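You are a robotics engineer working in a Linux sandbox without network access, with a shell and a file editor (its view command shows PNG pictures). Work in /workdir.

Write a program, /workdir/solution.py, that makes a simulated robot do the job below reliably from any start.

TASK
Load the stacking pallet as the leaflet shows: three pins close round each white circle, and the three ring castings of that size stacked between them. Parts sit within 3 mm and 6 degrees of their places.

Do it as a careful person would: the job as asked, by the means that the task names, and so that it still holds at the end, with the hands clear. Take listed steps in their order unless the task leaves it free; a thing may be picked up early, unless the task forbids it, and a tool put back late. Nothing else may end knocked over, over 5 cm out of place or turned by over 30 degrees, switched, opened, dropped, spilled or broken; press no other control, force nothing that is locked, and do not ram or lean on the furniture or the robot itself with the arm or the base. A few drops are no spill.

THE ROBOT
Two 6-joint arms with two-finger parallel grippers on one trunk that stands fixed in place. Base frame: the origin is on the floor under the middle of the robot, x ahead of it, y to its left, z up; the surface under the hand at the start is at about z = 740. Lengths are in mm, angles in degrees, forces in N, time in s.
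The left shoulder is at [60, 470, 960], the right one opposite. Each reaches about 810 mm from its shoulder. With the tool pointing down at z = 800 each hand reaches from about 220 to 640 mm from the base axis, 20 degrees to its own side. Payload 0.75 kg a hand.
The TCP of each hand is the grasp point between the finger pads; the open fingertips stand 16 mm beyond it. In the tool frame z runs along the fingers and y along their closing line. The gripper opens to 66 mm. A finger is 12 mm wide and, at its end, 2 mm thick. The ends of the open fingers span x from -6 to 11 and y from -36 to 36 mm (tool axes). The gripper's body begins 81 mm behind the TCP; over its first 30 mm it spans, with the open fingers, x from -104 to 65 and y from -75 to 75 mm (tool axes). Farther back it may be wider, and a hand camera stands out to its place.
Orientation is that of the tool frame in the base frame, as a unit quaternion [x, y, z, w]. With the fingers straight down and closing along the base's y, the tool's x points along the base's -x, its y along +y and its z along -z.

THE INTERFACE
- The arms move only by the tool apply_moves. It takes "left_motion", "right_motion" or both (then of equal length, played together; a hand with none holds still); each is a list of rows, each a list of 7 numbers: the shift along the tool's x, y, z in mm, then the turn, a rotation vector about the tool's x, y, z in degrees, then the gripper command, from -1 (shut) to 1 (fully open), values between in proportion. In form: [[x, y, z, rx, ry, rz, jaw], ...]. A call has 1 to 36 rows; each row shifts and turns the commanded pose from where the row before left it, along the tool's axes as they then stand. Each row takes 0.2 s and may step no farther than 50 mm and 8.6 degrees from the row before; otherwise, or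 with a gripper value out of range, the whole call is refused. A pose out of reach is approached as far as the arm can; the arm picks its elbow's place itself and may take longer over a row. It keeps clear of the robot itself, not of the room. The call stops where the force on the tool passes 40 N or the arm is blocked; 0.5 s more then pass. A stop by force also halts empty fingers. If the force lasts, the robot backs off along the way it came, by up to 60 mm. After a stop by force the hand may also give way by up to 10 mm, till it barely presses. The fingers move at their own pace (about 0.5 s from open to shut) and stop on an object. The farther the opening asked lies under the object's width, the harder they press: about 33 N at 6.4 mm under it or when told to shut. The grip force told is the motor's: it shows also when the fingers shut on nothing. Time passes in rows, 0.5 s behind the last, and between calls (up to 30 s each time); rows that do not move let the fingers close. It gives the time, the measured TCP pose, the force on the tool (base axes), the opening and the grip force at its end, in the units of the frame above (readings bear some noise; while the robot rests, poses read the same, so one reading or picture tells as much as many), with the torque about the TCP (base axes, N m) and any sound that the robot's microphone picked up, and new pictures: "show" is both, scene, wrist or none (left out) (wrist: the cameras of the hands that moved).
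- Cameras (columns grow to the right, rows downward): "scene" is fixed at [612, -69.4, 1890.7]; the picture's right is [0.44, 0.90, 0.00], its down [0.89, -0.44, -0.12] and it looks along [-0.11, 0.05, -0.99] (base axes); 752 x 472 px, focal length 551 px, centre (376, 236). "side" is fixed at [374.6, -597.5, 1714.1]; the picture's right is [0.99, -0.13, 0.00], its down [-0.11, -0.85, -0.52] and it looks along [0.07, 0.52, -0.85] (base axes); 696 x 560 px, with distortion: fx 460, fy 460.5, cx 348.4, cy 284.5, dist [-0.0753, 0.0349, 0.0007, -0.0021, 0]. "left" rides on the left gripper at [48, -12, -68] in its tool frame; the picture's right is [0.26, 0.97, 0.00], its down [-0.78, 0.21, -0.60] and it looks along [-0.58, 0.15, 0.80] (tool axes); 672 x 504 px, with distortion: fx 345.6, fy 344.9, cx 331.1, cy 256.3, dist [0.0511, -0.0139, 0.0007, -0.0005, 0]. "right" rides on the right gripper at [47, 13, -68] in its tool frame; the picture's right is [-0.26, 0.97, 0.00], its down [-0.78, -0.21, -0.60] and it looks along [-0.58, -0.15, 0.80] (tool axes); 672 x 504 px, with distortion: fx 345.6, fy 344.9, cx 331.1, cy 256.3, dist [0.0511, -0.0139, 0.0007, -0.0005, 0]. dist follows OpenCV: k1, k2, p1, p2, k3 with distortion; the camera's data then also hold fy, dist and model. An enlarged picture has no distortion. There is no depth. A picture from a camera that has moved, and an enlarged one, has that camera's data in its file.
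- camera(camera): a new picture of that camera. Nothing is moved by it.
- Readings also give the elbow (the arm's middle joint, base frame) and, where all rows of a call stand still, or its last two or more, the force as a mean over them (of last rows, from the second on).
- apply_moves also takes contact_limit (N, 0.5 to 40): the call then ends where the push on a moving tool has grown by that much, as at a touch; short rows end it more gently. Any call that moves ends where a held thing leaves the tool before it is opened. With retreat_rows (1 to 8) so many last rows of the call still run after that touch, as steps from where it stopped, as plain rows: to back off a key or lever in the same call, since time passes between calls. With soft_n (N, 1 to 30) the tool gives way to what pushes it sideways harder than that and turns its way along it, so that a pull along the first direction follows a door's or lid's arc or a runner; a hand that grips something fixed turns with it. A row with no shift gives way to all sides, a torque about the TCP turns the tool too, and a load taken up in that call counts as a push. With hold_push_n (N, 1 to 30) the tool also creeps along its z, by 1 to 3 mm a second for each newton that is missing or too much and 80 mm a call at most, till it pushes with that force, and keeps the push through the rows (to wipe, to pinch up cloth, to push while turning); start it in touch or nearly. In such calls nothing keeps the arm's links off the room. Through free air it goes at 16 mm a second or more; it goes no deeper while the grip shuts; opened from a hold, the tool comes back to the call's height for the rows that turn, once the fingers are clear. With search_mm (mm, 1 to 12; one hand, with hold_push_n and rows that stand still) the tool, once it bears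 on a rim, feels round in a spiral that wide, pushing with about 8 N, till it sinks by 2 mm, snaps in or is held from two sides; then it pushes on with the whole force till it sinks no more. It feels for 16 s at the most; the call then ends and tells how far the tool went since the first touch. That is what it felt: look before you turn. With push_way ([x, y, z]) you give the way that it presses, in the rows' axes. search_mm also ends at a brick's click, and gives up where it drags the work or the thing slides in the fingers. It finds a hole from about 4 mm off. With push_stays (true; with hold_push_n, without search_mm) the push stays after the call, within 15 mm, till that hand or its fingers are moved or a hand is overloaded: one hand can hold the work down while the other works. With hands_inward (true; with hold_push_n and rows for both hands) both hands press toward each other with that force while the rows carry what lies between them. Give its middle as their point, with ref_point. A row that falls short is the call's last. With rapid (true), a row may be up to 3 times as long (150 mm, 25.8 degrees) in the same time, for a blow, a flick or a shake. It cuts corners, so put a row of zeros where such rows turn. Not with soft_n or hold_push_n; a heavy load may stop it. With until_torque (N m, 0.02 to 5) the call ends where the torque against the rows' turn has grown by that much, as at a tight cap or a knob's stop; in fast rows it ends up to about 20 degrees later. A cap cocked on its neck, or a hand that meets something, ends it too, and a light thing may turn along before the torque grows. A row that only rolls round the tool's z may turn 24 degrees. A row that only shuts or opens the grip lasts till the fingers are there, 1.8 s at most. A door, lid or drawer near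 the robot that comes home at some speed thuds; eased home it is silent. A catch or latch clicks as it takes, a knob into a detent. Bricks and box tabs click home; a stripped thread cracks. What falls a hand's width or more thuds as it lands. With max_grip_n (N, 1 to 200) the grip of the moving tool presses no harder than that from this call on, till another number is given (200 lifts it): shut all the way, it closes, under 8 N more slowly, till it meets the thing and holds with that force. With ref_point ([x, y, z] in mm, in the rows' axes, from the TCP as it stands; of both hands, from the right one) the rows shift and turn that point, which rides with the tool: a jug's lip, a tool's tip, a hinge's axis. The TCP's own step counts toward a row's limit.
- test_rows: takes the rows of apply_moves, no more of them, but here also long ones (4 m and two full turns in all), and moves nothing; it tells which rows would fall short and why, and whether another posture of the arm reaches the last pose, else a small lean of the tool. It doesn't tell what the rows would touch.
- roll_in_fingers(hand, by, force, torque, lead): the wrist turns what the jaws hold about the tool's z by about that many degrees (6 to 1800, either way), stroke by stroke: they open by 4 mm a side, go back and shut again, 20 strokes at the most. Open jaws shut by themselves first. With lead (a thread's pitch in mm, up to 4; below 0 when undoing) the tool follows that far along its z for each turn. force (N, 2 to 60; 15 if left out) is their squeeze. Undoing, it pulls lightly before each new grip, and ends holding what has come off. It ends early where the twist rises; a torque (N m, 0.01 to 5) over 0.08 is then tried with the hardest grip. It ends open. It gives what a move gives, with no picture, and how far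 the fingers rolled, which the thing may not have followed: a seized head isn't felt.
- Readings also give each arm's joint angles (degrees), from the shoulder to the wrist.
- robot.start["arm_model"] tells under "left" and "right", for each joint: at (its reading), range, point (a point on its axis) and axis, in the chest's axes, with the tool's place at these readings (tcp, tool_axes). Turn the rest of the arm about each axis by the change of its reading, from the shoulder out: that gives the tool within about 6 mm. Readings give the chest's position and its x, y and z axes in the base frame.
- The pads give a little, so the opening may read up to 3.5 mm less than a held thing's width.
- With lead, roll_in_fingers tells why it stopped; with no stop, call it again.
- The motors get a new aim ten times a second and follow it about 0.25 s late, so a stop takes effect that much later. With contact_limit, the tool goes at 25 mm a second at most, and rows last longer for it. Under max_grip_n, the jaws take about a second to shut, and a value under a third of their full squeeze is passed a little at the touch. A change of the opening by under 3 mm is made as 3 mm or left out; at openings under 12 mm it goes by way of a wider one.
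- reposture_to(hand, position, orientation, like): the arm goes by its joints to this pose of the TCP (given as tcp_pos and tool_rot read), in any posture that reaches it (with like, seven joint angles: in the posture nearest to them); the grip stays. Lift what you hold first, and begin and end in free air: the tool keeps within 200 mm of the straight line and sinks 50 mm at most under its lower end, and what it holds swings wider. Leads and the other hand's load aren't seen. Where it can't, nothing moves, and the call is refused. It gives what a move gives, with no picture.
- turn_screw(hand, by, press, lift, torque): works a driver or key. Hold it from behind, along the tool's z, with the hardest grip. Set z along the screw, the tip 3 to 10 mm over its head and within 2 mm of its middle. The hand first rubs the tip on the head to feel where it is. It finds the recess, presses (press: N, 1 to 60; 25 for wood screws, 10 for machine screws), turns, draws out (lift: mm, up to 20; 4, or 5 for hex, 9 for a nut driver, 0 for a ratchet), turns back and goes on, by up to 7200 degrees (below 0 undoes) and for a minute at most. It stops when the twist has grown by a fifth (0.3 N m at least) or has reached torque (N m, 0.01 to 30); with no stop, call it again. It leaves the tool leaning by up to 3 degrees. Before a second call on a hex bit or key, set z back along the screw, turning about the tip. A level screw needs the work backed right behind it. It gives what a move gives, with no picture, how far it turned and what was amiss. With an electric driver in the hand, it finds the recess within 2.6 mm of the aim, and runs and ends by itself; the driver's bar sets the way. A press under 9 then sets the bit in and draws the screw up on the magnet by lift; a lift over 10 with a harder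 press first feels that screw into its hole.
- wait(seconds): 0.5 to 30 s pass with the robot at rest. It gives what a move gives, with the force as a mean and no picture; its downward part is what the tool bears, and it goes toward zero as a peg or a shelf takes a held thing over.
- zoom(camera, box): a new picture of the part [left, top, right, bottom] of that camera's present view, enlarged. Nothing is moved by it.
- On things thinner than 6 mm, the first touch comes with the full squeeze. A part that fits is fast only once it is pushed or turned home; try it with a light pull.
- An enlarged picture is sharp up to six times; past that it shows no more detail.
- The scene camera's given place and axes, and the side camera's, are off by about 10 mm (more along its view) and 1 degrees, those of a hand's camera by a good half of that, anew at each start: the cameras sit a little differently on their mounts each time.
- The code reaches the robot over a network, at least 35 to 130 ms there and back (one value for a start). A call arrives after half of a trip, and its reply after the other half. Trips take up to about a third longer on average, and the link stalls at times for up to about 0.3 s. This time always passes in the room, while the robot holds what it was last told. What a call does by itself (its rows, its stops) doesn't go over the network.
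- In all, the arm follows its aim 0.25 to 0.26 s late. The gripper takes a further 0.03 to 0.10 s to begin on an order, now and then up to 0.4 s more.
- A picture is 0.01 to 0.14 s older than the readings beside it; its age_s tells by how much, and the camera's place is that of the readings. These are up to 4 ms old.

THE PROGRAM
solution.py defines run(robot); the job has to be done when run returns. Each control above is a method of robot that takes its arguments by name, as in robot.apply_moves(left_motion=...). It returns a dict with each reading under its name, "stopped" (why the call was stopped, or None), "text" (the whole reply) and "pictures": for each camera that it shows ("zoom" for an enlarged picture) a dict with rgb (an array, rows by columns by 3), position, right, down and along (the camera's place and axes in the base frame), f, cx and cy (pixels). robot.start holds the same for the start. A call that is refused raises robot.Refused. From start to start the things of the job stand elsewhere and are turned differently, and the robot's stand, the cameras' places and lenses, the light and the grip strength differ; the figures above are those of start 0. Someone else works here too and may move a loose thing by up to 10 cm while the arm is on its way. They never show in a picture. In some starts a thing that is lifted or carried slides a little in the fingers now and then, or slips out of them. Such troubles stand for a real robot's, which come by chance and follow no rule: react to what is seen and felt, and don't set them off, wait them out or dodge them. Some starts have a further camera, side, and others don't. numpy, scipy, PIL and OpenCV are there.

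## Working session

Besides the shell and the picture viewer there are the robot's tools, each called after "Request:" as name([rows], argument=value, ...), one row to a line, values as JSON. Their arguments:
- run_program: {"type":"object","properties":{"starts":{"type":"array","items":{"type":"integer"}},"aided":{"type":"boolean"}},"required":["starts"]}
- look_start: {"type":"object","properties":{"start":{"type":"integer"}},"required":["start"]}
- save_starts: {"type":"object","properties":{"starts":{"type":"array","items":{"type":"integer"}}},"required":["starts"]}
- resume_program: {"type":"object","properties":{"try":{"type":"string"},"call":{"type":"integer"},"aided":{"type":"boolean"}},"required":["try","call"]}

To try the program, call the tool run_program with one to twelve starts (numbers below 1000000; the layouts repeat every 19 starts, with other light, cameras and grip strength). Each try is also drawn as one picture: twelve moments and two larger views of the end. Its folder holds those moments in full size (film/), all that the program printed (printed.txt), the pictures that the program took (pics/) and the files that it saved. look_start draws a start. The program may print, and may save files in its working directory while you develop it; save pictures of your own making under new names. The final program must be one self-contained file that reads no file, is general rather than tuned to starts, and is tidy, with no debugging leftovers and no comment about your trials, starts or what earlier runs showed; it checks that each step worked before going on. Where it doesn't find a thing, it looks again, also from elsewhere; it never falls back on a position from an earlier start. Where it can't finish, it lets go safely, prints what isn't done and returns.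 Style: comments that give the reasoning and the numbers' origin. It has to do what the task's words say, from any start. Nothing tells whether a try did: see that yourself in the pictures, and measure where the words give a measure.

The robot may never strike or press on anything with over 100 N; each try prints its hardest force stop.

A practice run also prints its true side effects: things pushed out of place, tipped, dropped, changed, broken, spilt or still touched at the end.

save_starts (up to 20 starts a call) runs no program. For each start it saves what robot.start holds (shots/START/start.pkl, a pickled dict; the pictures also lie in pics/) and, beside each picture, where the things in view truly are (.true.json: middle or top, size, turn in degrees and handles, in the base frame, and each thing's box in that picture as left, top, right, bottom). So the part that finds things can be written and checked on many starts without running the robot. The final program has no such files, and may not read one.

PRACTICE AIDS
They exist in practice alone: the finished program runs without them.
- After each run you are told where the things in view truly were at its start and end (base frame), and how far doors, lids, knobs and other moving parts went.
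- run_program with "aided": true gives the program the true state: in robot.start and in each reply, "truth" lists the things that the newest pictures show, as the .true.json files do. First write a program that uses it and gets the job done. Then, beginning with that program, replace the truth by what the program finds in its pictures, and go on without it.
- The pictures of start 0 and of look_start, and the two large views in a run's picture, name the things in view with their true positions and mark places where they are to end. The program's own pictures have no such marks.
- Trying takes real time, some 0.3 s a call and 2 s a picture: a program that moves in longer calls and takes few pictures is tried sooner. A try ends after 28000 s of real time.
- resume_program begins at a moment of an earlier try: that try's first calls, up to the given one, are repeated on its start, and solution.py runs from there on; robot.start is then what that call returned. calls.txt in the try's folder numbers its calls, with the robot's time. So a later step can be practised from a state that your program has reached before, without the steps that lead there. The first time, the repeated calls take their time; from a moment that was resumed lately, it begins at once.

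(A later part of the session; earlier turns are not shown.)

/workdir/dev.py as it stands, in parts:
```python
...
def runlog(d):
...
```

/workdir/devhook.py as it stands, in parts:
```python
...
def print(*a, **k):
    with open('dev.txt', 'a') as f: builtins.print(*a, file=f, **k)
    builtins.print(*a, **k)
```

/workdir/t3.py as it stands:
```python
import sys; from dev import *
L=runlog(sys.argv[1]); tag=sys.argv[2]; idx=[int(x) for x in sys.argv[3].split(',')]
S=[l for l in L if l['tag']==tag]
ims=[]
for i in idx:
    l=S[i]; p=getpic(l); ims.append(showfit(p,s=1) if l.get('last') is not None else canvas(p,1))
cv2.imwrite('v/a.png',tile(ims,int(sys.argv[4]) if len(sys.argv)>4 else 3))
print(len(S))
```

Request:
run_program(starts=[19,20,21,22,23,24,25,26])

```text
start 19: the program ran to its end; ended at 1124 s after 543 calls; force stops 0; side effects: none; picture: runs/026_start19/film.png
truly, at the start (base frame, mm): locating pin middle [330.0, -163.0, 781.0], turned -77.0 degrees; locating pin middle [340.0, -206.0, 781.0], turned -77.0 degrees; locating pin middle [350.0, -249.0, 781.0], turned -77.0 degrees; locating pin middle [373.0, -153.0, 781.0], turned -77.0 degrees; locating pin middle [383.0, -196.0, 781.0], turned -77.0 degrees; locating pin middle [393.0, -239.0, 781.0], turned -77.0 degrees; locating pin middle [416.0, -143.0, 781.0], turned -77.0 degrees; locating pin middle [426.0, -186.0, 781.0], turned -77.0 degrees; locating pin middle [436.0, -229.0, 781.0], turned -77.0 degrees; large ring casting middle [441.0, 275.0, 748.0], turned -93.0 degrees; large ring casting middle [592.0, 444.0, 748.0], turned 88.0 degrees; large ring casting middle [407.0, -435.0, 748.0], turned -32.0 degrees; medium ring casting middle [383.0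, 383.0, 748.0], turned -121.0 degrees; medium ring casting middle [582.0, 312.0, 748.0], turned -65.0 degrees; medium ring casting middle [658.0, -398.0, 748.0], turned -22.0 degrees; small ring casting middle [709.0, 407.0, 748.0], turned -93.0 degrees
truly, at the end (base frame, mm): locating pin middle [571.0, 112.0, 784.0], turned -90.0 degrees; locating pin middle [498.0, -44.0, 784.0], turned -12.0 degrees; locating pin middle [501.0, -82.0, 784.0], turned 0.0 degrees; locating pin middle [495.0, 156.0, 784.0], turned -22.0 degrees; locating pin middle [559.0, -115.0, 784.0], turned -147.0 degrees; locating pin middle [501.0, -148.0, 784.0], turned -91.0 degrees; locating pin middle [495.0, 69.0, 784.0], turned -27.0 degrees; locating pin middle [498.0, 33.0, 784.0], turned -125.0 degrees; locating pin middle [564.0, -6.0, 784.0], turned -131.0 degrees; large ring casting middle [521.0, 111.0, 788.0], turned -177.0 degrees; large ring casting middle [520.0, 112.0, 772.0], turned 16.0 degrees; large ring casting middle [522.0, 111.0, 804.0], turned 17.0 degrees; medium ring casting middle [519.0, -6.0, 804.0], turned 124.0 degrees; medium ring casting middle [520.0, -6.0, 788.0], turned -155.0 degrees; medium ring casting middle [520.0, -7.0, 772.0], turned 0.0 degrees; small ring casting middle [522.0, -115.0, 788.0], turned -111.0 degrees
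RECENTRE large ring (0, 1) [-1.  -0.2 -0. ] cost 0.1
RECENTRE large ring (0, 1) [ 1.  -1.9 -0. ] cost 0.1
RECENTRE large ring (0, 2) [ 1.  -0.5 -0. ] cost 0.1
RECENTRE medium ring (1, 1) [ 0.7  1.5 -0. ] cost 1.9
RECENTRE small ring (2, 2) [-1.8 -1.6  0. ] cost 0.1
END 18

start 20: the program ran to its end; ended at 1401 s after 665 calls; force stops 0; side effects: none; picture: runs/026_start20/film.png
truly, at the start (base frame, mm): locating pin middle [452.0, -223.0, 781.0], turned -82.0 degrees; locating pin middle [459.0, -267.0, 781.0], turned -82.0 degrees; locating pin middle [465.0, -310.0, 781.0], turned -82.0 degrees; locating pin middle [496.0, -217.0, 781.0], turned -82.0 degrees; locating pin middle [502.0, -261.0, 781.0], turned -82.0 degrees; locating pin middle [508.0, -304.0, 781.0], turned -82.0 degrees; locating pin middle [540.0, -211.0, 781.0], turned -82.0 degrees; locating pin middle [546.0, -254.0, 781.0], turned -82.0 degrees; locating pin middle [552.0, -298.0, 781.0], turned -82.0 degrees; large ring casting middle [436.0, 231.0, 748.0], turned -90.0 degrees; large ring casting middle [580.0, 385.0, 748.0], turned -50.0 degrees; large ring casting middle [464.0, -443.0, 748.0], turned -102.0 degrees; medium ring casting middle [329.0, 381.0, 748.0], turned -76.0 degrees; medium ring casting middle [546.0, 243.0, 748.0], turned -38.0 degrees; medium ring casting middle [650.0, -405.0, 748.0], turned -37.0 degrees; small ring casting middle [751.0, 392.0, 748.0], turned -85.0 degrees
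truly, at the end (base frame, mm): locating pin middle [570.0, 112.0, 784.0], turned -4.0 degrees; locating pin middle [565.0, -6.0, 784.0], turned -33.0 degrees; locating pin middle [559.0, -115.0, 784.0], turned -22.0 degrees; locating pin middle [495.0, 155.0, 784.0], turned 35.0 degrees; locating pin middle [498.0, 32.0, 784.0], turned -13.0 degrees; locating pin middle [501.0, -148.0, 784.0], turned -66.0 degrees; locating pin middle [495.0, 68.0, 784.0], turned -12.0 degrees; locating pin middle [498.0, -44.0, 784.0], turned -24.0 degrees; locating pin middle [501.0, -82.0, 784.0], turned -34.0 degrees; large ring casting middle [520.0, 112.0, 788.0], turned -31.0 degrees; large ring casting middle [520.0, 112.0, 772.0], turned -110.0 degrees; large ring casting middle [521.0, 112.0, 804.0], turned -26.0 degrees; medium ring casting middle [520.0, -5.0, 804.0], turned -146.0 degrees; medium ring casting middle [521.0, -5.0, 772.0], turned -20.0 degrees; medium ring casting middle [520.0, -6.0, 788.0], turned 10.0 degrees; small ring casting middle [520.0, -115.0, 788.0], turned -121.0 degrees
RECENTRE large ring (0, 0) [ 0.2 -0.8 -0. ] cost 0.3
RECENTRE large ring (0, 1) [ 0.5 -1.7 -0. ] cost 0.1
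RECENTRE large ring (0, 1) [ 0.9 -1.9 -0. ] cost 0.1
Setback: the medium ring is not where it was
RECENTRE medium ring (1, 0) [ 1.6 -2.8 -0. ] cost 8.3
RECENTRE small ring (2, 0) [-0.6 -0.8 -0. ] cost 1.0
RECENTRE small ring (2, 1) [-1.   0.3 -0. ] cost 0.8
END 18

start 21: the program ran to its end; ended at 1404 s after 708 calls; force stops 0; side effects: none; picture: runs/026_start21/film.png
truly, at the start (base frame, mm): locating pin middle [347.0, -207.0, 781.0], turned -94.0 degrees; locating pin middle [344.0, -251.0, 781.0], turned -94.0 degrees; locating pin middle [341.0, -295.0, 781.0], turned -94.0 degrees; locating pin middle [391.0, -210.0, 781.0], turned -94.0 degrees; locating pin middle [388.0, -254.0, 781.0], turned -94.0 degrees; locating pin middle [385.0, -298.0, 781.0], turned -94.0 degrees; locating pin middle [435.0, -213.0, 781.0], turned -94.0 degrees; locating pin middle [432.0, -257.0, 781.0], turned -94.0 degrees; locating pin middle [429.0, -301.0, 781.0], turned -94.0 degrees; large ring casting middle [350.0, 234.0, 748.0], turned -67.0 degrees; large ring casting middle [589.0, 408.0, 748.0], turned 7.0 degrees; large ring casting middle [356.0, -442.0, 748.0], turned -62.0 degrees; medium ring casting middle [352.0, 382.0, 748.0], turned -80.0 degrees; medium ring casting middle [489.0, 239.0, 748.0], turned -52.0 degrees; medium ring casting middle [617.0, -410.0, 748.0], turned 1.0 degrees; small ring casting middle [704.0, 394.0, 748.0], turned -64.0 degrees
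truly, at the end (base frame, mm): locating pin middle [498.0, -44.0, 784.0], turned -142.0 degrees; locating pin middle [559.0, -115.0, 784.0], turned -148.0 degrees; locating pin middle [501.0, -148.0, 784.0], turned -18.0 degrees; locating pin middle [570.0, 112.0, 784.0], turned -1.0 degrees; locating pin middle [498.0, 33.0, 784.0], turned -124.0 degrees; locating pin middle [501.0, -82.0, 784.0], turned -4.0 degrees; locating pin middle [495.0, 155.0, 784.0], turned -27.0 degrees; locating pin middle [495.0, 68.0, 784.0], turned -124.0 degrees; locating pin middle [565.0, -6.0, 784.0], turned -126.0 degrees; large ring casting middle [521.0, 112.0, 788.0], turned 22.0 degrees; large ring casting middle [520.0, 111.0, 772.0], turned -66.0 degrees; large ring casting middle [521.0, 112.0, 804.0], turned 111.0 degrees; medium ring casting middle [521.0, -7.0, 804.0], turned -172.0 degrees; medium ring casting middle [520.0, -5.0, 788.0], turned -11.0 degrees; medium ring casting middle [520.0, -4.0, 772.0], turned 87.0 degrees; small ring casting middle [520.0, -114.0, 788.0], turned -129.0 degrees
RECENTRE large ring (0, 0) [-0.  -0.8 -0. ] cost 0.3
Setback: the medium ring is not where it was
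RECENTRE medium ring (1, 0) [-0.6  0.6 -0. ] cost 6.4
RECENTRE medium ring (1, 1) [-0.9  0.9 -0. ] cost 1.3
RECENTRE medium ring (1, 1) [ 1.2  2.1 -0. ] cost 1.3
RECENTRE medium ring (1, 1) [ 2.1  4.5 -0. ] cost 1.3
RECENTRE medium ring (1, 1) [ 1.7  4.1 -0. ] cost 1.3
RECENTRE medium ring (1, 2) [-0.2 -0.9 -0. ] cost 0.3
RECENTRE medium ring (1, 2) [ 1.8  5.3 -0. ] cost 0.3
RECENTRE small ring (2, 0) [-1.2 -0.8 -0. ] cost 0.9
RECENTRE small ring (2, 1) [-0.8 -1.7 -0. ] cost 0.3
END 18

start 22: the program ran to its end; ended at 780 s after 400 calls; force stops 0; side effects: none; picture: runs/026_start22/film.png
truly, at the start (base frame, mm): locating pin middle [302.0, -293.0, 781.0], turned -65.0 degrees; locating pin middle [320.0, -333.0, 781.0], turned -65.0 degrees; locating pin middle [338.0, -373.0, 781.0], turned -65.0 degrees; locating pin middle [342.0, -275.0, 781.0], turned -65.0 degrees; locating pin middle [360.0, -315.0, 781.0], turned -65.0 degrees; locating pin middle [378.0, -355.0, 781.0], turned -65.0 degrees; locating pin middle [382.0, -257.0, 781.0], turned -65.0 degrees; locating pin middle [400.0, -297.0, 781.0], turned -65.0 degrees; locating pin middle [418.0, -337.0, 781.0], turned -65.0 degrees; large ring casting middle [413.0, 155.0, 748.0], turned -82.0 degrees; large ring casting middle [580.0, 285.0, 748.0], turned -50.0 degrees; large ring casting middle [443.0, -524.0, 748.0], turned 16.0 degrees; medium ring casting middle [406.0, 274.0, 748.0], turned -99.0 degrees; medium ring casting middle [594.0, 138.0, 748.0], turned 98.0 degrees; medium ring casting middle [593.0, -533.0, 748.0], turned -22.0 degrees; small ring casting middle [730.0, 266.0, 748.0], turned -72.0 degrees
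truly, at the end (base frame, mm): locating pin middle [558.0, -215.0, 784.0], turned 4.0 degrees; locating pin middle [458.0, -226.0, 771.0], turned -66.0 degrees; locating pin middle [564.0, -106.0, 784.0], turned 19.0 degrees; locating pin middle [495.0, 56.0, 784.0], turned 22.0 degrees; locating pin middle [501.0, -182.0, 784.0], turned -4.0 degrees; locating pin middle [498.0, -68.0, 784.0], turned 29.0 degrees; locating pin middle [570.0, 12.0, 784.0], turned 14.0 degrees; locating pin middle [498.0, -144.0, 784.0], turned -20.0 degrees; locating pin middle [495.0, -32.0, 784.0], turned 34.0 degrees; large ring casting middle [413.0, 155.0, 748.0], turned -82.0 degrees; large ring casting middle [580.0, 285.0, 748.0], turned -50.0 degrees; large ring casting middle [443.0, -524.0, 748.0], turned 16.0 degrees; medium ring casting middle [406.0, 274.0, 748.0], turned -99.0 degrees; medium ring casting middle [594.0, 138.0, 748.0], turned 98.0 degrees; medium ring casting middle [593.0, -533.0, 748.0], turned -22.0 degrees; small ring casting middle [730.0, 266.0, 748.0], turned -72.0 degrees
RETRY
RETRY
RETRY
RETRY
Setback: the pin does not go into its place
unload pallet 15
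RETRY
RETRY
Setback: the fingers did not close on the pin
GUESS lying [ 482.2 -206.9  771.     0.4    1.6] -> ('lying', array([ 482.9, -207.5,  771. ,    0.4,    1.6]))
Setback: the right hand has no room or reach for the pin
unload pallet 9
Setback: the right hand has no room or reach for the pin
unload pallet 9
Setback: the right hand has no room or reach for the pin
unload pallet 9
Setback: the right hand has no room or reach for the pin
unload pallet 9
Setback: the right hand has no room or reach for the pin
unload pallet 9
Setback: the right hand has no room or reach for the pin
unload pallet 9
Setback: the right hand has no room or reach for the pin
unload pallet 9
Setback: the right hand has no room or reach for the pin
unload pallet 9
Setback: the right hand has no room or reach for the pin
unload pallet 9
Setback: the right hand has no room or reach for the pin
Stopped: no pin came to its place
unload pallet 9
Not done: a pin is missing at circle 3
Not done: a large ring is missing at circle 1
Not done: a large ring is missing at circle 1
Not done: a large ring is missing at circle 1
Not done: a medium ring is missing at circle 2
Not done: a medium ring is missing at circle 2
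Not done: a medium ring is missing at circle 2
Not done: a small ring is missing at circle 3
Not done: a small ring is missing at circle 3
Not done: a small ring is missing at circle 3
END 8

start 23: the program ran to its end; ended at 1515 s after 823 calls; force stops 0; side effects: none; picture: runs/026_start23/film.png
truly, at the start (base frame, mm): locating pin middle [422.0, -195.0, 781.0], turned -108.0 degrees; locating pin middle [409.0, -237.0, 781.0], turned -108.0 degrees; locating pin middle [396.0, -279.0, 781.0], turned -108.0 degrees; locating pin middle [464.0, -208.0, 781.0], turned -108.0 degrees; locating pin middle [451.0, -250.0, 781.0], turned -108.0 degrees; locating pin middle [437.0, -292.0, 781.0], turned -108.0 degrees; locating pin middle [506.0, -222.0, 781.0], turned -108.0 degrees; locating pin middle [493.0, -263.0, 781.0], turned -108.0 degrees; locating pin middle [479.0, -305.0, 781.0], turned -108.0 degrees; large ring casting middle [330.0, 204.0, 748.0], turned 51.0 degrees; large ring casting middle [577.0, 429.0, 748.0], turned -56.0 degrees; large ring casting middle [448.0, -423.0, 748.0], turned -3.0 degrees; medium ring casting middle [350.0, 369.0, 748.0], turned -119.0 degrees; medium ring casting middle [500.0, 295.0, 748.0], turned -60.0 degrees; medium ring casting middle [671.0, -428.0, 748.0], turned -149.0 degrees; small ring casting middle [724.0, 399.0, 748.0], turned -116.0 degrees
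truly, at the end (base frame, mm): locating pin middle [501.0, -81.0, 784.0], turned -143.0 degrees; locating pin middle [501.0, -148.0, 784.0], turned -126.0 degrees; locating pin middle [498.0, -45.0, 784.0], turned -160.0 degrees; locating pin middle [565.0, -6.0, 784.0], turned -56.0 degrees; locating pin middle [559.0, -115.0, 784.0], turned -57.0 degrees; locating pin middle [498.0, 33.0, 784.0], turned -147.0 degrees; locating pin middle [495.0, 68.0, 784.0], turned -154.0 degrees; locating pin middle [495.0, 156.0, 784.0], turned -107.0 degrees; locating pin middle [570.0, 112.0, 784.0], turned -151.0 degrees; large ring casting middle [521.0, 112.0, 788.0], turned -19.0 degrees; large ring casting middle [520.0, 111.0, 772.0], turned -134.0 degrees; large ring casting middle [519.0, 112.0, 804.0], turned 61.0 degrees; medium ring casting middle [520.0, -5.0, 804.0], turned 112.0 degrees; medium ring casting middle [521.0, -5.0, 772.0], turned -151.0 degrees; medium ring casting middle [521.0, -4.0, 788.0], turned -99.0 degrees; small ring casting middle [520.0, -116.0, 804.0], turned -147.0 degrees
3   0.  856.6]
STRAIN left 1.811386367907231 [-44.4  81.6   0.7  -9.9  90.6  56.3] [354.8 -31.5 778.3]
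STRAIN left 1.8113863679070816 [-42.3  76.4   0.7 -10.3  95.3  56.6] [491.5  29.5 904.2]
STRAIN left 1.811386367907231 [-44.5  81.    0.7  -9.8  90.2  55.8] [492.7  -2.7 841.3]
STRAIN left 1.811386367907231 [-44.5  83.    0.7  -9.8  88.4  56.2] [491.   -0.8 832.1]
STRAIN left 1.811386367907231 [-44.5  83.1   0.7  -9.8  88.3  56.4] [491.   -0.8 832.1]
STRAIN left 1.811386367907231 [-44.4  83.    0.7 -10.2  88.2  56.5] [491.   -0.8 832.1]
STRAIN left 1.811386367907231 [-44.3  84.    0.7 -10.2  87.7  56.6] [490.9  -0.7 814.1]
RETRY
STRAIN left 1.811386367907231 [-44.4  83.3   0.7 -10.1  87.5  56.4] [491.   -0.8 838.1]
STRAIN left 1.7864926391617533 [-44.5  80.8   1.4  -9.9  88.8  56. ] [492.7 -17.6 840.7]
RECENTRE medium ring (1, 0) [ 1.3  0.6 -0. ] cost 8.0
STRAIN left 1.811386367907231 [-42.6  81.1   0.7  -9.7  90.9  57. ] [496.8  24.  855.4]
STRAIN left 1.9176131499702749 [-44.6  86.4   0.7  -9.5  85.5  57.3] [492.   -3.1 799.9]
STRAIN left 1.9916679606582932 [-44.4  87.1   0.7  -9.8  84.9  57.7] [493.3  -1.8 792. ]
STRAIN left 2.0015463997391465 [-44.5  87.2   0.7  -9.7  84.6  57.8] [493.3  -1.8 792. ]
STRAIN left 2.0038595718015757 [-44.4  87.2   0.7  -9.9  85.1  57.8] [493.3  -1.8 792. ]
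STRAIN left 2.002296272227963 [-44.3  87.2   0.7  -9.7  85.   57.8] [493.3  -1.8 792. ]
STRAIN left 2.122112023686114 [-44.4  88.4   0.7  -9.8  83.6  58.1] [493.3  -1.7 778. ]
CUT left None ['left hand out of reach, approached as far as the arm can: row 3 (row 3: joint 2 at its end (1 is at the shoulder); short by 4.0 mm and 0.0 degrees)'] 23.8 [486.7   7.1 789.4]
Setback: the left arm was stopped on its way
STRAIN left 1.811386367907231 [-44.3  81.9   0.7  -9.6  89.1  55.7] [487.4   6.7 855.8]
STRAIN left 1.8037517612102525 [-44.3  79.1   0.9  -9.3  90.1  55.3] [ 170.   660.6 1040. ]
RECENTRE medium ring (1, 1) [ 0.7  0.7 -0. ] cost 2.1
RECENTRE medium ring (1, 1) [ 3.4  5.9 -0. ] cost 2.1
RECENTRE medium ring (1, 1) [ 0.6  2.5 -0. ] cost 2.1
RECENTRE medium ring (1, 1) [ 1.3  3.9 -0. ] cost 2.1
RECENTRE medium ring (1, 2) [ 1.3 -0.9 -0. ] cost 0.6
RECENTRE small ring (2, 0) [-1.1 -0.7 -0. ] cost 0.9
RECENTRE small ring (2, 0) [ 1.9  1.  -0. ] cost 0.9
RECENTRE small ring (2, 0) [ 1.8  2.5 -0. ] cost 0.9
RECENTRE small ring (2, 1) [ 0.3  2.  -0. ] cost 0.9
RECENTRE small ring (2, 1) [ 2.4  2.5 -0. ] cost 0.9
RECENTRE small ring (2, 1) [ 2.4 -1.1 -0. ] cost 0.9
END 18

start 24: the program ran to its end; ended at 1363 s after 673 calls; force stops 0; side effects: none; picture: runs/026_start24/film.png
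truly, at the start (base frame, mm): locating pin middle [385.0, -123.0, 781.0], turned -85.0 degrees; locating pin middle [389.0, -167.0, 781.0], turned -85.0 degrees; locating pin middle [392.0, -211.0, 781.0], turned -85.0 degrees; locating pin middle [429.0, -119.0, 781.0], turned -85.0 degrees; locating pin middle [432.0, -163.0, 781.0], turned -85.0 degrees; locating pin middle [436.0, -207.0, 781.0], turned -85.0 degrees; locating pin middle [472.0, -115.0, 781.0], turned -85.0 degrees; locating pin middle [476.0, -159.0, 781.0], turned -85.0 degrees; locating pin middle [480.0, -203.0, 781.0], turned -85.0 degrees; large ring casting middle [432.0, 291.0, 748.0], turned -80.0 degrees; large ring casting middle [620.0, 443.0, 748.0], turned -55.0 degrees; large ring casting middle [442.0, -368.0, 748.0], turned -22.0 degrees; medium ring casting middle [422.0, 426.0, 748.0], turned 62.0 degrees; medium ring casting middle [584.0, 295.0, 748.0], turned -61.0 degrees; medium ring casting middle [602.0, -352.0, 748.0], turned 136.0 degrees; small ring casting middle [777.0, 485.0, 748.0], turned -164.0 degrees
truly, at the end (base frame, mm): locating pin middle [621.0, 162.0, 784.0], turned -107.0 degrees; locating pin middle [545.0, 118.0, 784.0], turned -22.0 degrees; locating pin middle [551.0, -98.0, 784.0], turned -155.0 degrees; locating pin middle [545.0, 205.0, 784.0], turned -115.0 degrees; locating pin middle [608.0, -65.0, 784.0], turned -37.0 degrees; locating pin middle [551.0, -32.0, 784.0], turned -162.0 degrees; locating pin middle [615.0, 44.0, 784.0], turned -56.0 degrees; locating pin middle [548.0, 5.0, 784.0], turned -163.0 degrees; locating pin middle [548.0, 82.0, 784.0], turned -142.0 degrees; large ring casting middle [571.0, 161.0, 788.0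], turned 179.0 degrees; large ring casting middle [570.0, 162.0, 772.0], turned -129.0 degrees; large ring casting middle [570.0, 162.0, 804.0], turned 27.0 degrees; medium ring casting middle [570.0, 44.0, 788.0], turned -54.0 degrees; medium ring casting middle [571.0, 44.0, 772.0], turned -55.0 degrees; medium ring casting middle [570.0, 44.0, 804.0], turned -91.0 degrees; small ring casting middle [570.0, -65.0, 804.0], turned 13.0 degrees
RETRY
RECENTRE large ring (0, 1) [ 0.8  0.2 -0. ] cost 0.2
RECENTRE large ring (0, 2) [-0.9  0.8 -0. ] cost 0.1
RECENTRE large ring (0, 2) [-0.7 -2.2 -0. ] cost 0.1
RECENTRE medium ring (1, 0) [ 0.9 -0.1 -0. ] cost 11.9
RECENTRE medium ring (1, 1) [ 0.7  0.4 -0. ] cost 4.0
RETRY
RECENTRE small ring (2, 2) [-0.5 -1.2  0. ] cost 1.1
END 18

start 25: the program ran to its end; ended at 1312 s after 628 calls; force stops 0; side effects: none; picture: runs/026_start25/film.png
truly, at the start (base frame, mm): locating pin middle [357.0, -230.0, 781.0], turned -92.0 degrees; locating pin middle [356.0, -274.0, 781.0], turned -92.0 degrees; locating pin middle [355.0, -318.0, 781.0], turned -92.0 degrees; locating pin middle [401.0, -231.0, 781.0], turned -92.0 degrees; locating pin middle [400.0, -275.0, 781.0], turned -92.0 degrees; locating pin middle [399.0, -319.0, 781.0], turned -92.0 degrees; locating pin middle [445.0, -232.0, 781.0], turned -92.0 degrees; locating pin middle [444.0, -276.0, 781.0], turned -92.0 degrees; locating pin middle [443.0, -320.0, 781.0], turned -92.0 degrees; large ring casting middle [394.0, 152.0, 748.0], turned -64.0 degrees; large ring casting middle [576.0, 432.0, 748.0], turned -65.0 degrees; large ring casting middle [423.0, -435.0, 748.0], turned 77.0 degrees; medium ring casting middle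 [449.0, 295.0, 748.0], turned -78.0 degrees; medium ring casting middle [571.0, 300.0, 748.0], turned 155.0 degrees; medium ring casting middle [568.0, -412.0, 748.0], turned -23.0 degrees; small ring casting middle [730.0, 366.0, 748.0], turned -27.0 degrees
truly, at the end (base frame, mm): locating pin middle [571.0, 112.0, 784.0], turned 4.0 degrees; locating pin middle [498.0, 33.0, 784.0], turned -24.0 degrees; locating pin middle [558.0, -115.0, 784.0], turned -17.0 degrees; locating pin middle [495.0, 156.0, 784.0], turned 37.0 degrees; locating pin middle [498.0, -44.0, 784.0], turned -24.0 degrees; locating pin middle [501.0, -82.0, 784.0], turned -8.0 degrees; locating pin middle [495.0, 69.0, 784.0], turned -16.0 degrees; locating pin middle [565.0, -6.0, 784.0], turned -33.0 degrees; locating pin middle [501.0, -148.0, 784.0], turned -64.0 degrees; large ring casting middle [520.0, 112.0, 788.0], turned -115.0 degrees; large ring casting middle [520.0, 112.0, 772.0], turned -136.0 degrees; large ring casting middle [521.0, 112.0, 804.0], turned -136.0 degrees; medium ring casting middle [520.0, -6.0, 804.0], turned -179.0 degrees; medium ring casting middle [521.0, -5.0, 788.0], turned 60.0 degrees; medium ring casting middle [520.0, -6.0, 772.0], turned 88.0 degrees; small ring casting middle [521.0, -114.0, 788.0], turned -7.0 degrees
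RECENTRE large ring (0, 0) [ 0.9  0.5 -0. ] cost 0.3
RECENTRE large ring (0, 1) [ 1.3  2.2 -0. ] cost 0.1
RECENTRE medium ring (1, 0) [ 0.9 -0.6 -0. ] cost 7.6
RECENTRE small ring (2, 0) [-1.7 -0.3 -0. ] cost 1.0
RECENTRE small ring (2, 2) [-0.1  0.9 -0. ] cost 0.1
END 18

start 26: the program ran to its end; ended at 1338 s after 660 calls; force stops 0; side effects: none; picture: runs/026_start26/film.png
truly, at the start (base frame, mm): locating pin middle [424.0, -244.0, 781.0], turned -123.0 degrees; locating pin middle [400.0, -281.0, 781.0], turned -123.0 degrees; locating pin middle [376.0, -318.0, 781.0], turned -123.0 degrees; locating pin middle [461.0, -268.0, 781.0], turned -123.0 degrees; locating pin middle [437.0, -305.0, 781.0], turned -123.0 degrees; locating pin middle [413.0, -342.0, 781.0], turned -123.0 degrees; locating pin middle [498.0, -291.0, 781.0], turned -123.0 degrees; locating pin middle [474.0, -328.0, 781.0], turned -123.0 degrees; locating pin middle [450.0, -366.0, 781.0], turned -123.0 degrees; large ring casting middle [410.0, 176.0, 748.0], turned -111.0 degrees; large ring casting middle [579.0, 355.0, 748.0], turned -46.0 degrees; large ring casting middle [449.0, -465.0, 748.0], turned 7.0 degrees; medium ring casting middle [455.0, 375.0, 748.0], turned -102.0 degrees; medium ring casting middle [555.0, 198.0, 748.0], turned -44.0 degrees; medium ring casting middle [597.0, -458.0, 748.0], turned -20.0 degrees; small ring casting middle [749.0, 341.0, 748.0], turned -112.0 degrees
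truly, at the end (base frame, mm): locating pin middle [498.0, -17.0, 784.0], turned -42.0 degrees; locating pin middle [501.0, -132.0, 784.0], turned -77.0 degrees; locating pin middle [501.0, -198.0, 784.0], turned -101.0 degrees; locating pin middle [565.0, -56.0, 784.0], turned -54.0 degrees; locating pin middle [559.0, -165.0, 784.0], turned -56.0 degrees; locating pin middle [498.0, -94.0, 784.0], turned -147.0 degrees; locating pin middle [495.0, 19.0, 784.0], turned -133.0 degrees; locating pin middle [495.0, 106.0, 784.0], turned -171.0 degrees; locating pin middle [572.0, 62.0, 784.0], turned -146.0 degrees; large ring casting middle [521.0, 62.0, 788.0], turned 158.0 degrees; large ring casting middle [519.0, 62.0, 772.0], turned -136.0 degrees; large ring casting middle [520.0, 62.0, 804.0], turned 132.0 degrees; medium ring casting middle [520.0, -55.0, 788.0], turned -143.0 degrees; medium ring casting middle [521.0, -56.0, 804.0], turned -44.0 degrees; medium ring casting middle [519.0, -56.0, 772.0], turned 67.0 degrees; small ring casting middle [520.0, -165.0, 804.0], turned -145.0 degrees
RECENTRE large ring (0, 0) [-0.9 -0.2 -0. ] cost 1.2
RETRY
RECENTRE large ring (0, 1) [-2.1  0.3 -0. ] cost 0.2
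CUT left stopped in row 6 (left hand): the held thing left the tool; the commanded pose is now the  [] 0.0 [315.6 -57.1 873.1]
Setback: the large ring slipped out of the left hand
RECENTRE large ring (0, 2) [-0.1  0.9 -0. ] cost 0.1
Setback: the medium ring slipped out of the right hand
CUT right stopped in row 1 (right hand): the held thing left the tool; the commanded pose is now the [] 0.0 [ 612.6 -423.8  792.5]
Setback: the right arm was stopped on its way
RECENTRE medium ring (1, 2) [ 0.9 -0.1 -0. ] cost 0.2
RECENTRE small ring (2, 0) [-1.8 -0.6 -0. ] cost 0.8
RECENTRE small ring (2, 2) [ 0.6 -0.6 -0. ] cost 0.0
END 18
```

```bash
cd /workdir && grep -n "^plan" runs/026_start22/dev.txt | cut -c1-150; awk '/^plan pin 8/{p=1} p' runs/026_start22/dev.txt | cut -c1-150 | grep -v "^  feel" | head -150
```

```text
5:plan pin 0 cost 3.8 right tilt 0 depth 26 block 8 -> pallet 17
22:plan pin 0 cost 1.9 right tilt 42 depth 26 pallet 17 -> pallet 0
41:plan pin 1 cost 3.2 right tilt 0 depth 26 block 5 -> pallet 17
58:plan pin 1 cost 1.1 right tilt 39 depth 26 pallet 17 -> pallet 1
75:plan pin 2 cost 0.9 right tilt 24 depth 26 block 6 -> pallet 2
93:plan pin 3 cost 1.1 right tilt 24 depth 26 block 0 -> pallet 3
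112:plan pin 4 cost 0.3 right tilt 18 depth 26 block 3 -> pallet 4
129:plan pin 5 cost 0.0 right tilt 6 depth 26 block 7 -> pallet 5
147:plan pin 6 cost 0.4 right tilt 12 depth 26 block 2 -> pallet 6
164:plan pin 7 cost 0.1 right tilt 0 depth 26 block 4 -> pallet 7
181:plan pin 8 cost 0.0 right tilt 0 depth 26 block 1 -> pallet 8
307:plan pin 8 cost 0.0 right tilt 0 depth 26 pallet 15 -> pallet 8
331:plan pin 8 cost 2.8 right tilt 96 depth 20 lying [ 482.9 -207.5  771.     0.4    1.6] -> lying [ 555.  -435.5  747.     4.7    1.6]
plan pin 8 cost 0.0 right tilt 0 depth 26 block 1 -> pallet 8
  block 84 1.0 [-0.1] [-0.7 -0.1]
  block 69 0.85 [0.1] [ 0.3 -0.1]
  pin 46 0.66 [-0.8  1.5] [-1.8 -0.6  3.5]
  grip at [ 0.  -0.2 -0.1]
  lifted 12.9 [ 1.  -0.1 29.4]
  held 32 0.39 [0.8 5. ] [  0.8  -0.4 -15.7] SLID
  held 33 0.45 [-0.   0.6] [-0.3  0.2  0.1] 
  pallet True 154 0.87 [ 0.1  0.1 -0.1] [-2.3  0.2  0.8]
  held 37 0.44 [0.1 2.7] [  0.3  -0.4 -15.9] SLID
  pallet False 70 0.89 [ 0.1  0.2 -0. ] [-1.7 -0.1 -0.4]
RETRY
  held 36 0.47 [1.2 0.2] [-0.2 -0.7  0.2] 
  pallet False 61 0.86 [-0.   0.1 -0. ] [-0.1 -0.1 -0.3]
  held 42 0.54 [ 0.7 -1.1] [-0.8 -0.6 -0.7] 
  pallet False 71 0.91 [ 0.   0.1 -0. ] [-0.   0.2 -0. ]
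RETRY
  held 39 0.5 [ 0.4 -0.6] [-0.1 -0.6 -0.8] 
  pallet False 63 0.85 [0. 0. 0.] [-0.1 -0.2 -0.1]
  held 49 0.6 [-0.8  4.9] [  1.2  -0.1 -11.8] SLID
  pallet False 70 0.89 [ 0.   0.1 -0. ] [0.1 0.  0.1]
RETRY
  held 38 0.49 [0.3 0.4] [ 0.3 -0.5 -0.1] 
  pallet False 62 0.9 [0. 0. 0.] [-0.  -0.1 -0.1]
  held 39 0.51 [0.4 0.2] [ 0.3 -0.6 -0.1] 
  pallet False 68 0.85 [0. 0. 0.] [-0.1  0.   0.1]
RETRY
  held 43 0.53 [0.4 3.3] [  0.9  -0.2 -13. ] SLID
  pallet False 63 0.85 [-0.  0. -0.] [-0.1 -0.  -0.1]
Setback: the pin does not go into its place
unload pallet 15
  held 42 0.52 [ 0.3 13.3] [ 4.8 -0.7 -4. ] SLID
  pallet True 203 0.9 [-0.3  0.2 -0. ] [-0.2  0.4  0.1]
  held 42 0.51 [-1.3  8.9] [  2.3   0.4 -16.2] SLID
  pallet False 118 0.84 [ 0.1  0.3 -0.1] [-0.3  0.4 -0.3]
RETRY
  held 37 0.47 [ 0.3 -0.2] [-0.4 -0.2  0.1] 
  pallet True 101 0.92 [0.1 0.1 0. ] [ 0.3  0.1 -0.5]
  held 33 0.43 [0.2 0.3] [-0.1 -0.3  0.1] 
  pallet True 115 0.83 [0. 0. 0.] [-0.3 -0.1  0.1]
RETRY
  held 30 0.4 [-0.5  0.3] [ 0.3  0.1 -0.6] 
  pallet True 111 0.94 [-0.   0.1 -0. ] [ 0.   0.1 -0.2]
  held 31 0.41 [-0.4 -0.4] [ 0.3 -0.  -0.7] 
  pallet False 124 0.81 [0.  0.  0.1] [-0.1 -0.1  0.3]
  push [  1.4  -0.8 -11.5]
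  home [ -0.3  -0.5 -20.4]
  sprang [-0.8 -0.4 -0.3]
  pallet True 156 0.8 [ 0.  0. -0.] [-0.2 -0.3  0.3]
  pin 31 0.44 [-1.1 -1.1] [ 1.5 -0.5 -1.2]
  pallet True 356 0.91 [-0.2 -0.1  0.1] [-0.1 -0.1 -0. ]
  pin 37 0.62 [-0.   0.2] [-0.9 -1.5 -3. ]
  survey 0.89 [(0, 573.0, 288.0), (0, 436.0, -522.0), (0, 407.0, 158.0), (1, 587.0, 141.0), (1, 399.0, 277.0), (2, 686.0, 174.0), (2, 723.0, 269.0), (
plan pin 8 cost 0.0 right tilt 0 depth 26 pallet 15 -> pallet 8
  pallet True 197 0.75 [-0.1  0.1  0.1] [-0.2 -0.1  0.8]
  pallet False 125 0.72 [ 0.  0. -0.] [-0.1 -0.1 -0.1]
  pin 36 0.51 [-1.4 -1.2] [ 1.3 -0.4 -0.3]
  grip at [-0.6  0.3 -0.2]
  opening 0.0
Setback: the fingers did not close on the pin
  survey 0.89 [(0, 436.0, -522.0), (0, 407.0, 158.0), (1, 586.0, -530.0), (1, 587.0, 141.0), (1, 399.0, 277.0), (2, 654.0, -356.0), (2, 723.0, 269.0),
  lying [ 453.9 -220.7  771. ] 51 0.61
  lying [ 436.4 -233.6  747. ] 64 0.76
  lying [ 475.6 -207.8  771. ] 51 0.61
  pallet True 388 0.85 [-0.  -0.1 -0. ] [ 0.2 -0.1 -0.5]
    slope 0 60 0.71 90
    slope 0 43 0.51 90
    slope 22 62 0.74 103
    slope 22 45 0.49 80
    slope -22 63 0.75 75
    slope -22 45 0.54 111
    slope 45 58 0.69 120
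    slope 45 44 0.48 58
    slope -45 55 0.65 57
    slope -45 43 0.51 133
  loose lying 60 0.71 [ 483.8 -206.4  767.2] [ 1.6  0.4 -3.8] lean 90
GUESS lying [ 482.2 -206.9  771.     0.4    1.6] -> ('lying', array([ 482.9, -207.5,  771. ,    0.4,    1.6]))
plan pin 8 cost 2.8 right tilt 96 depth 20 lying [ 482.9 -207.5  771.     0.4    1.6] -> lying [ 555.  -435.5  747.     4.7    1.6]
  pallet True 217 0.89 [-0.  -0.   0.1] [-0.2  0.1  0.5]
    slope 0 48 0.76 90
    slope 0 40 0.56 90
    slope 22 53 0.63 119
    slope 22 46 0.53 67
    slope -22 50 0.79 71
    slope -22 43 0.57 108
    slope 45 51 0.61 121
    slope 45 41 0.45 60
    slope -45 46 0.72 56
    slope -45 41 0.49 151
  loose lying 48 0.76 [ 483.3 -207.   769.2] [ 0.4  0.5 -1.8] lean 90
  pallet True 122 0.81 [0.1 0.1 0. ] [-0.2 -0.2  0.1]
  loose lying 46 0.81 [ 482.8 -207.   770. ] [ 0. -0. -1.] lean 90
  touch 6 [-0.1 -0.2 -1.2]
  touch 10 [ 0.  -0.3 -1.3]
  grip at [ 1.3 -0.2 -0.1]
  lifted 12.9 [-1.9 -0.3 25.9]
  held 41 0.89 [0.8 0.2] [-0.1 -0.3  0.2] 
Setback: the right hand has no room or reach for the pin
unload pallet 9
Setback: the right hand has no room or reach for the pin
unload pallet 9
Setback: the right hand has no room or reach for the pin
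unload pallet 9
Setback: the right hand has no room or reach for the pin
unload pallet 9
Setback: the right hand has no room or reach for the pin
unload pallet 9
Setback: the right hand has no room or reach for the pin
unload pallet 9
Setback: the right hand has no room or reach for the pin
unload pallet 9
Setback: the right hand has no room or reach for the pin
unload pallet 9
Setback: the right hand has no room or reach for the pin
unload pallet 9
Setback: the right hand has no room or reach for the pin
Stopped: no pin came to its place
unload pallet 9
Not done: a pin is missing at circle 3
Not done: a large ring is missing at circle 1
Not done: a large ring is missing at circle 1
Not done: a large ring is missing at circle 1
Not done: a medium ring is missing at circle 2
Not done: a medium ring is missing at circle 2
Not done: a medium ring is missing at circle 2
Not done: a small ring is missing at circle 3
Not done: a small ring is missing at circle 3
Not done: a small ring is missing at circle 3
END 8
```

View /workdir/runs/026_start22/film.png

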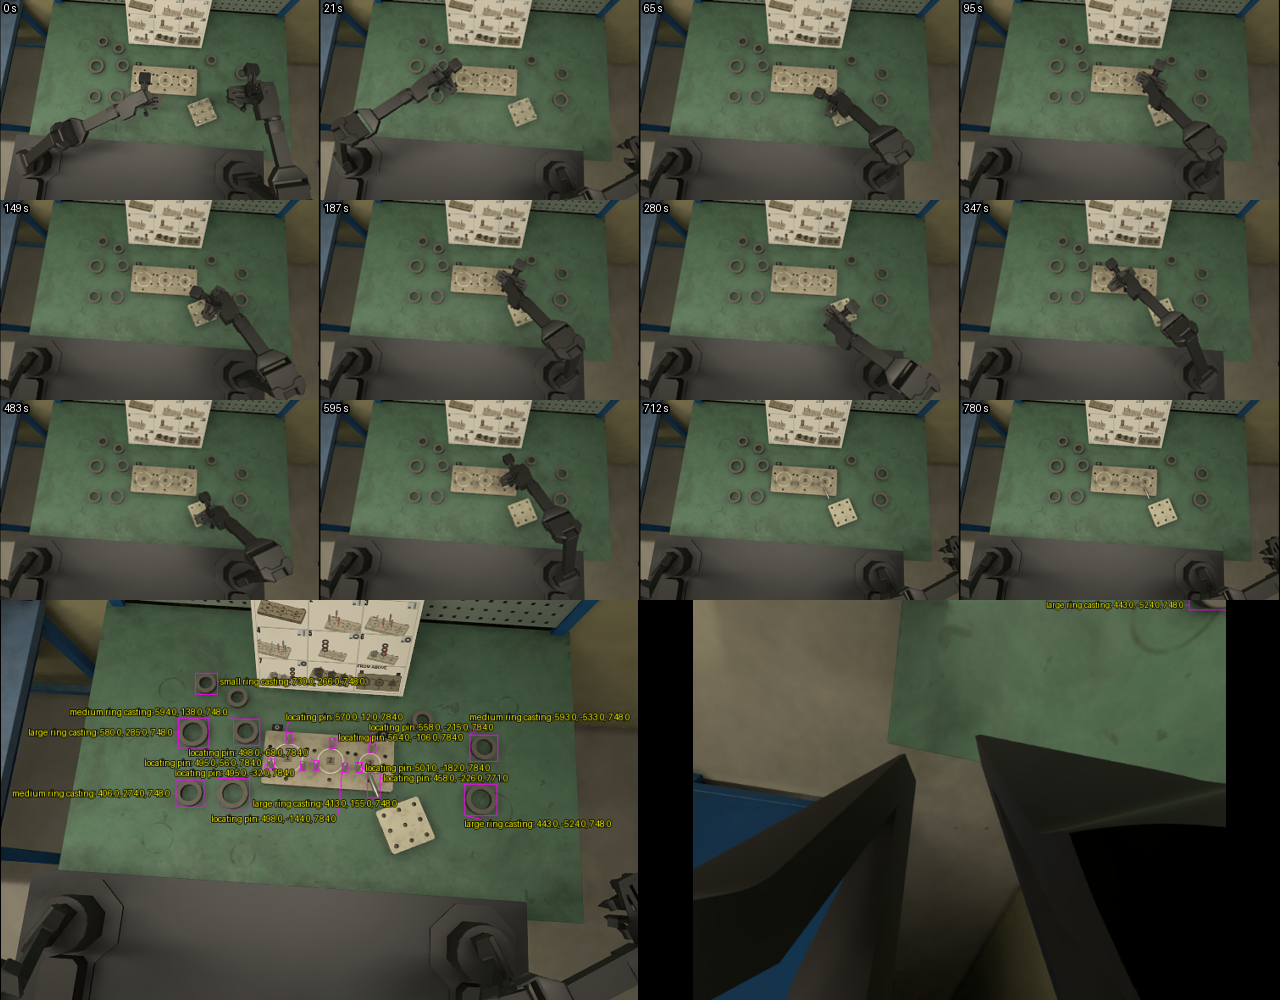

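```bash
cd /workdir && python3 - <<'E'
from dev import *
L=runlog('runs/026_start22')
S=[l for l in L if l['tag']=='held']
print(len(S))
for i,l in enumerate(S[-22:]): print(len(S)-22+i,l['file'])
E
awk '/^plan pin 8/{p=1} p' runs/026_start22/dev.txt | grep -E "feel|RETRY|push|home" | head -90 | tr '\n' ' ' | sed -E 's/ +/ /g; s/RETRY/\nRETRY/g'
```

```text
47
25 runs/026_start22/pics/235_right.png
26 runs/026_start22/pics/237_right.png
27 runs/026_start22/pics/258_right.png
28 runs/026_start22/pics/261_right.png
29 runs/026_start22/pics/263_right.png
30 runs/026_start22/pics/281_right.png
31 runs/026_start22/pics/283_right.png
32 runs/026_start22/pics/285_right.png
33 runs/026_start22/pics/302_right.png
34 runs/026_start22/pics/304_right.png
35 runs/026_start22/pics/321_right.png
36 runs/026_start22/pics/323_right.png
37 runs/026_start22/pics/340_right.png
38 runs/026_start22/pics/342_right.png
39 runs/026_start22/pics/359_right.png
40 runs/026_start22/pics/361_right.png
41 runs/026_start22/pics/363_right.png
42 runs/026_start22/pics/380_right.png
43 runs/026_start22/pics/382_right.png
44 runs/026_start22/pics/401_right.png
45 runs/026_start22/pics/403_right.png
46 runs/026_start22/pics/438_right.png
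 feel [ 3.4 -0.2 -0.6] feel [ 3.1 0.1 -0.3] feel [ 2.1 -0.1 -0.4] feel [ 0.5 0.1 -0.2] feel [ 0.2 -0. -0.2] feel [-1.5 -0.1 -0.3] feel [-1.4 -0. -0.3] feel [-1. -0. -0.5] feel [ 0.1 0. -0.6] feel [ 0.4 0.1 -0.7] feel [ 0.9 0.3 -0.6] feel [ 0.8 0.2 -0.6] 
RETRY feel [ 0.5 0.2 -0.4] feel [ 2.5 0.4 -0.5] feel [ 2.6 0.6 -0.4] feel [ 0.3 0.1 -0.3] feel [-0.5 -0.1 -0.2] feel [-0.6 -0. -0.2] feel [-0.4 -0.1 -0.3] feel [ 0.4 0.1 -0.2] feel [-0.2 0.1 -0.3] feel [ 0.2 -0.1 -0.3] feel [ 0.6 -0. -0.3] feel [ 0.5 -0.1 -0.3] 
RETRY feel [ 2. 0.1 -0.6] feel [ 1.9 0.2 -0.6] feel [ 2.3 0.4 -0.5] feel [ 1.5 0.3 -0.4] feel [ 1. 0.4 -0.4] feel [-2. 0.2 -0.5] feel [-2.5 0.1 -0.5] feel [-0.9 -0.1 -0.5] feel [-0.8 -0.1 -0.6] feel [ 0.6 -0.2 -0.7] feel [ 0.7 -0.1 -0.7] feel [ 0.8 -0.1 -0.6] 
RETRY feel [-0.2 -0.3 -0.7] feel [ 0.7 -0.5 -0.8] feel [ 2.5 -0.1 -0.8] feel [ 2.5 -0.1 -0.8] feel [ 2. 0.2 -0.8] feel [-0.2 0.5 -0.9] feel [-1.3 0.5 -0.9] feel [-1.4 0.5 -1. ] feel [-0.7 0.5 -0.8] feel [-0.4 0.4 -0.9] feel [-0.3 0.3 -1. ] feel [-0.3 0.3 -0.9] 
RETRY feel [ 1.8 1.4 -1.2] feel [ 2.5 1.3 -1.3] feel [ 1.9 1.2 -1.2] feel [ 0.9 1.1 -0.9] feel [ 0.1 0.7 -1.1] feel [-0.1 0.6 -1.2] feel [-0.3 0.5 -1.2] feel [-0.4 0.3 -1.3] feel [-0.6 0.2 -1.3] feel [ 1. -0.3 -1.4] feel [-0.1 -0.6 -1.6] feel [-0.5 -0.8 -1.5] 
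RETRY feel [ 2.3 -1.2 -1.7] feel [ 2.7 -1.1 -1.7] feel [ 2.6 -1. -1.7] feel [-0.1 0. -1.9] feel [-0.9 0.1 -1.9] feel [-0.3 0.1 -2.2] feel [-0.7 0.4 -2.3] feel [ 0.5 0.7 -2.2] feel [-0.4 0.5 -2.3] feel [-0.2 0.5 -2.3] feel [-1. 0.6 -2.6] feel [-0.6 0.7 -3.1] 
RETRY feel [-1. -0.5 -4.6] push [ 1.4 -0.8 -11.5] home [ -0.3 -0.5 -20.4] 
```

```bash
cd /workdir && python3 t3.py runs/026_start22 held 26,27,28,29,33,40,41,45,46 3
```

```text
47
```

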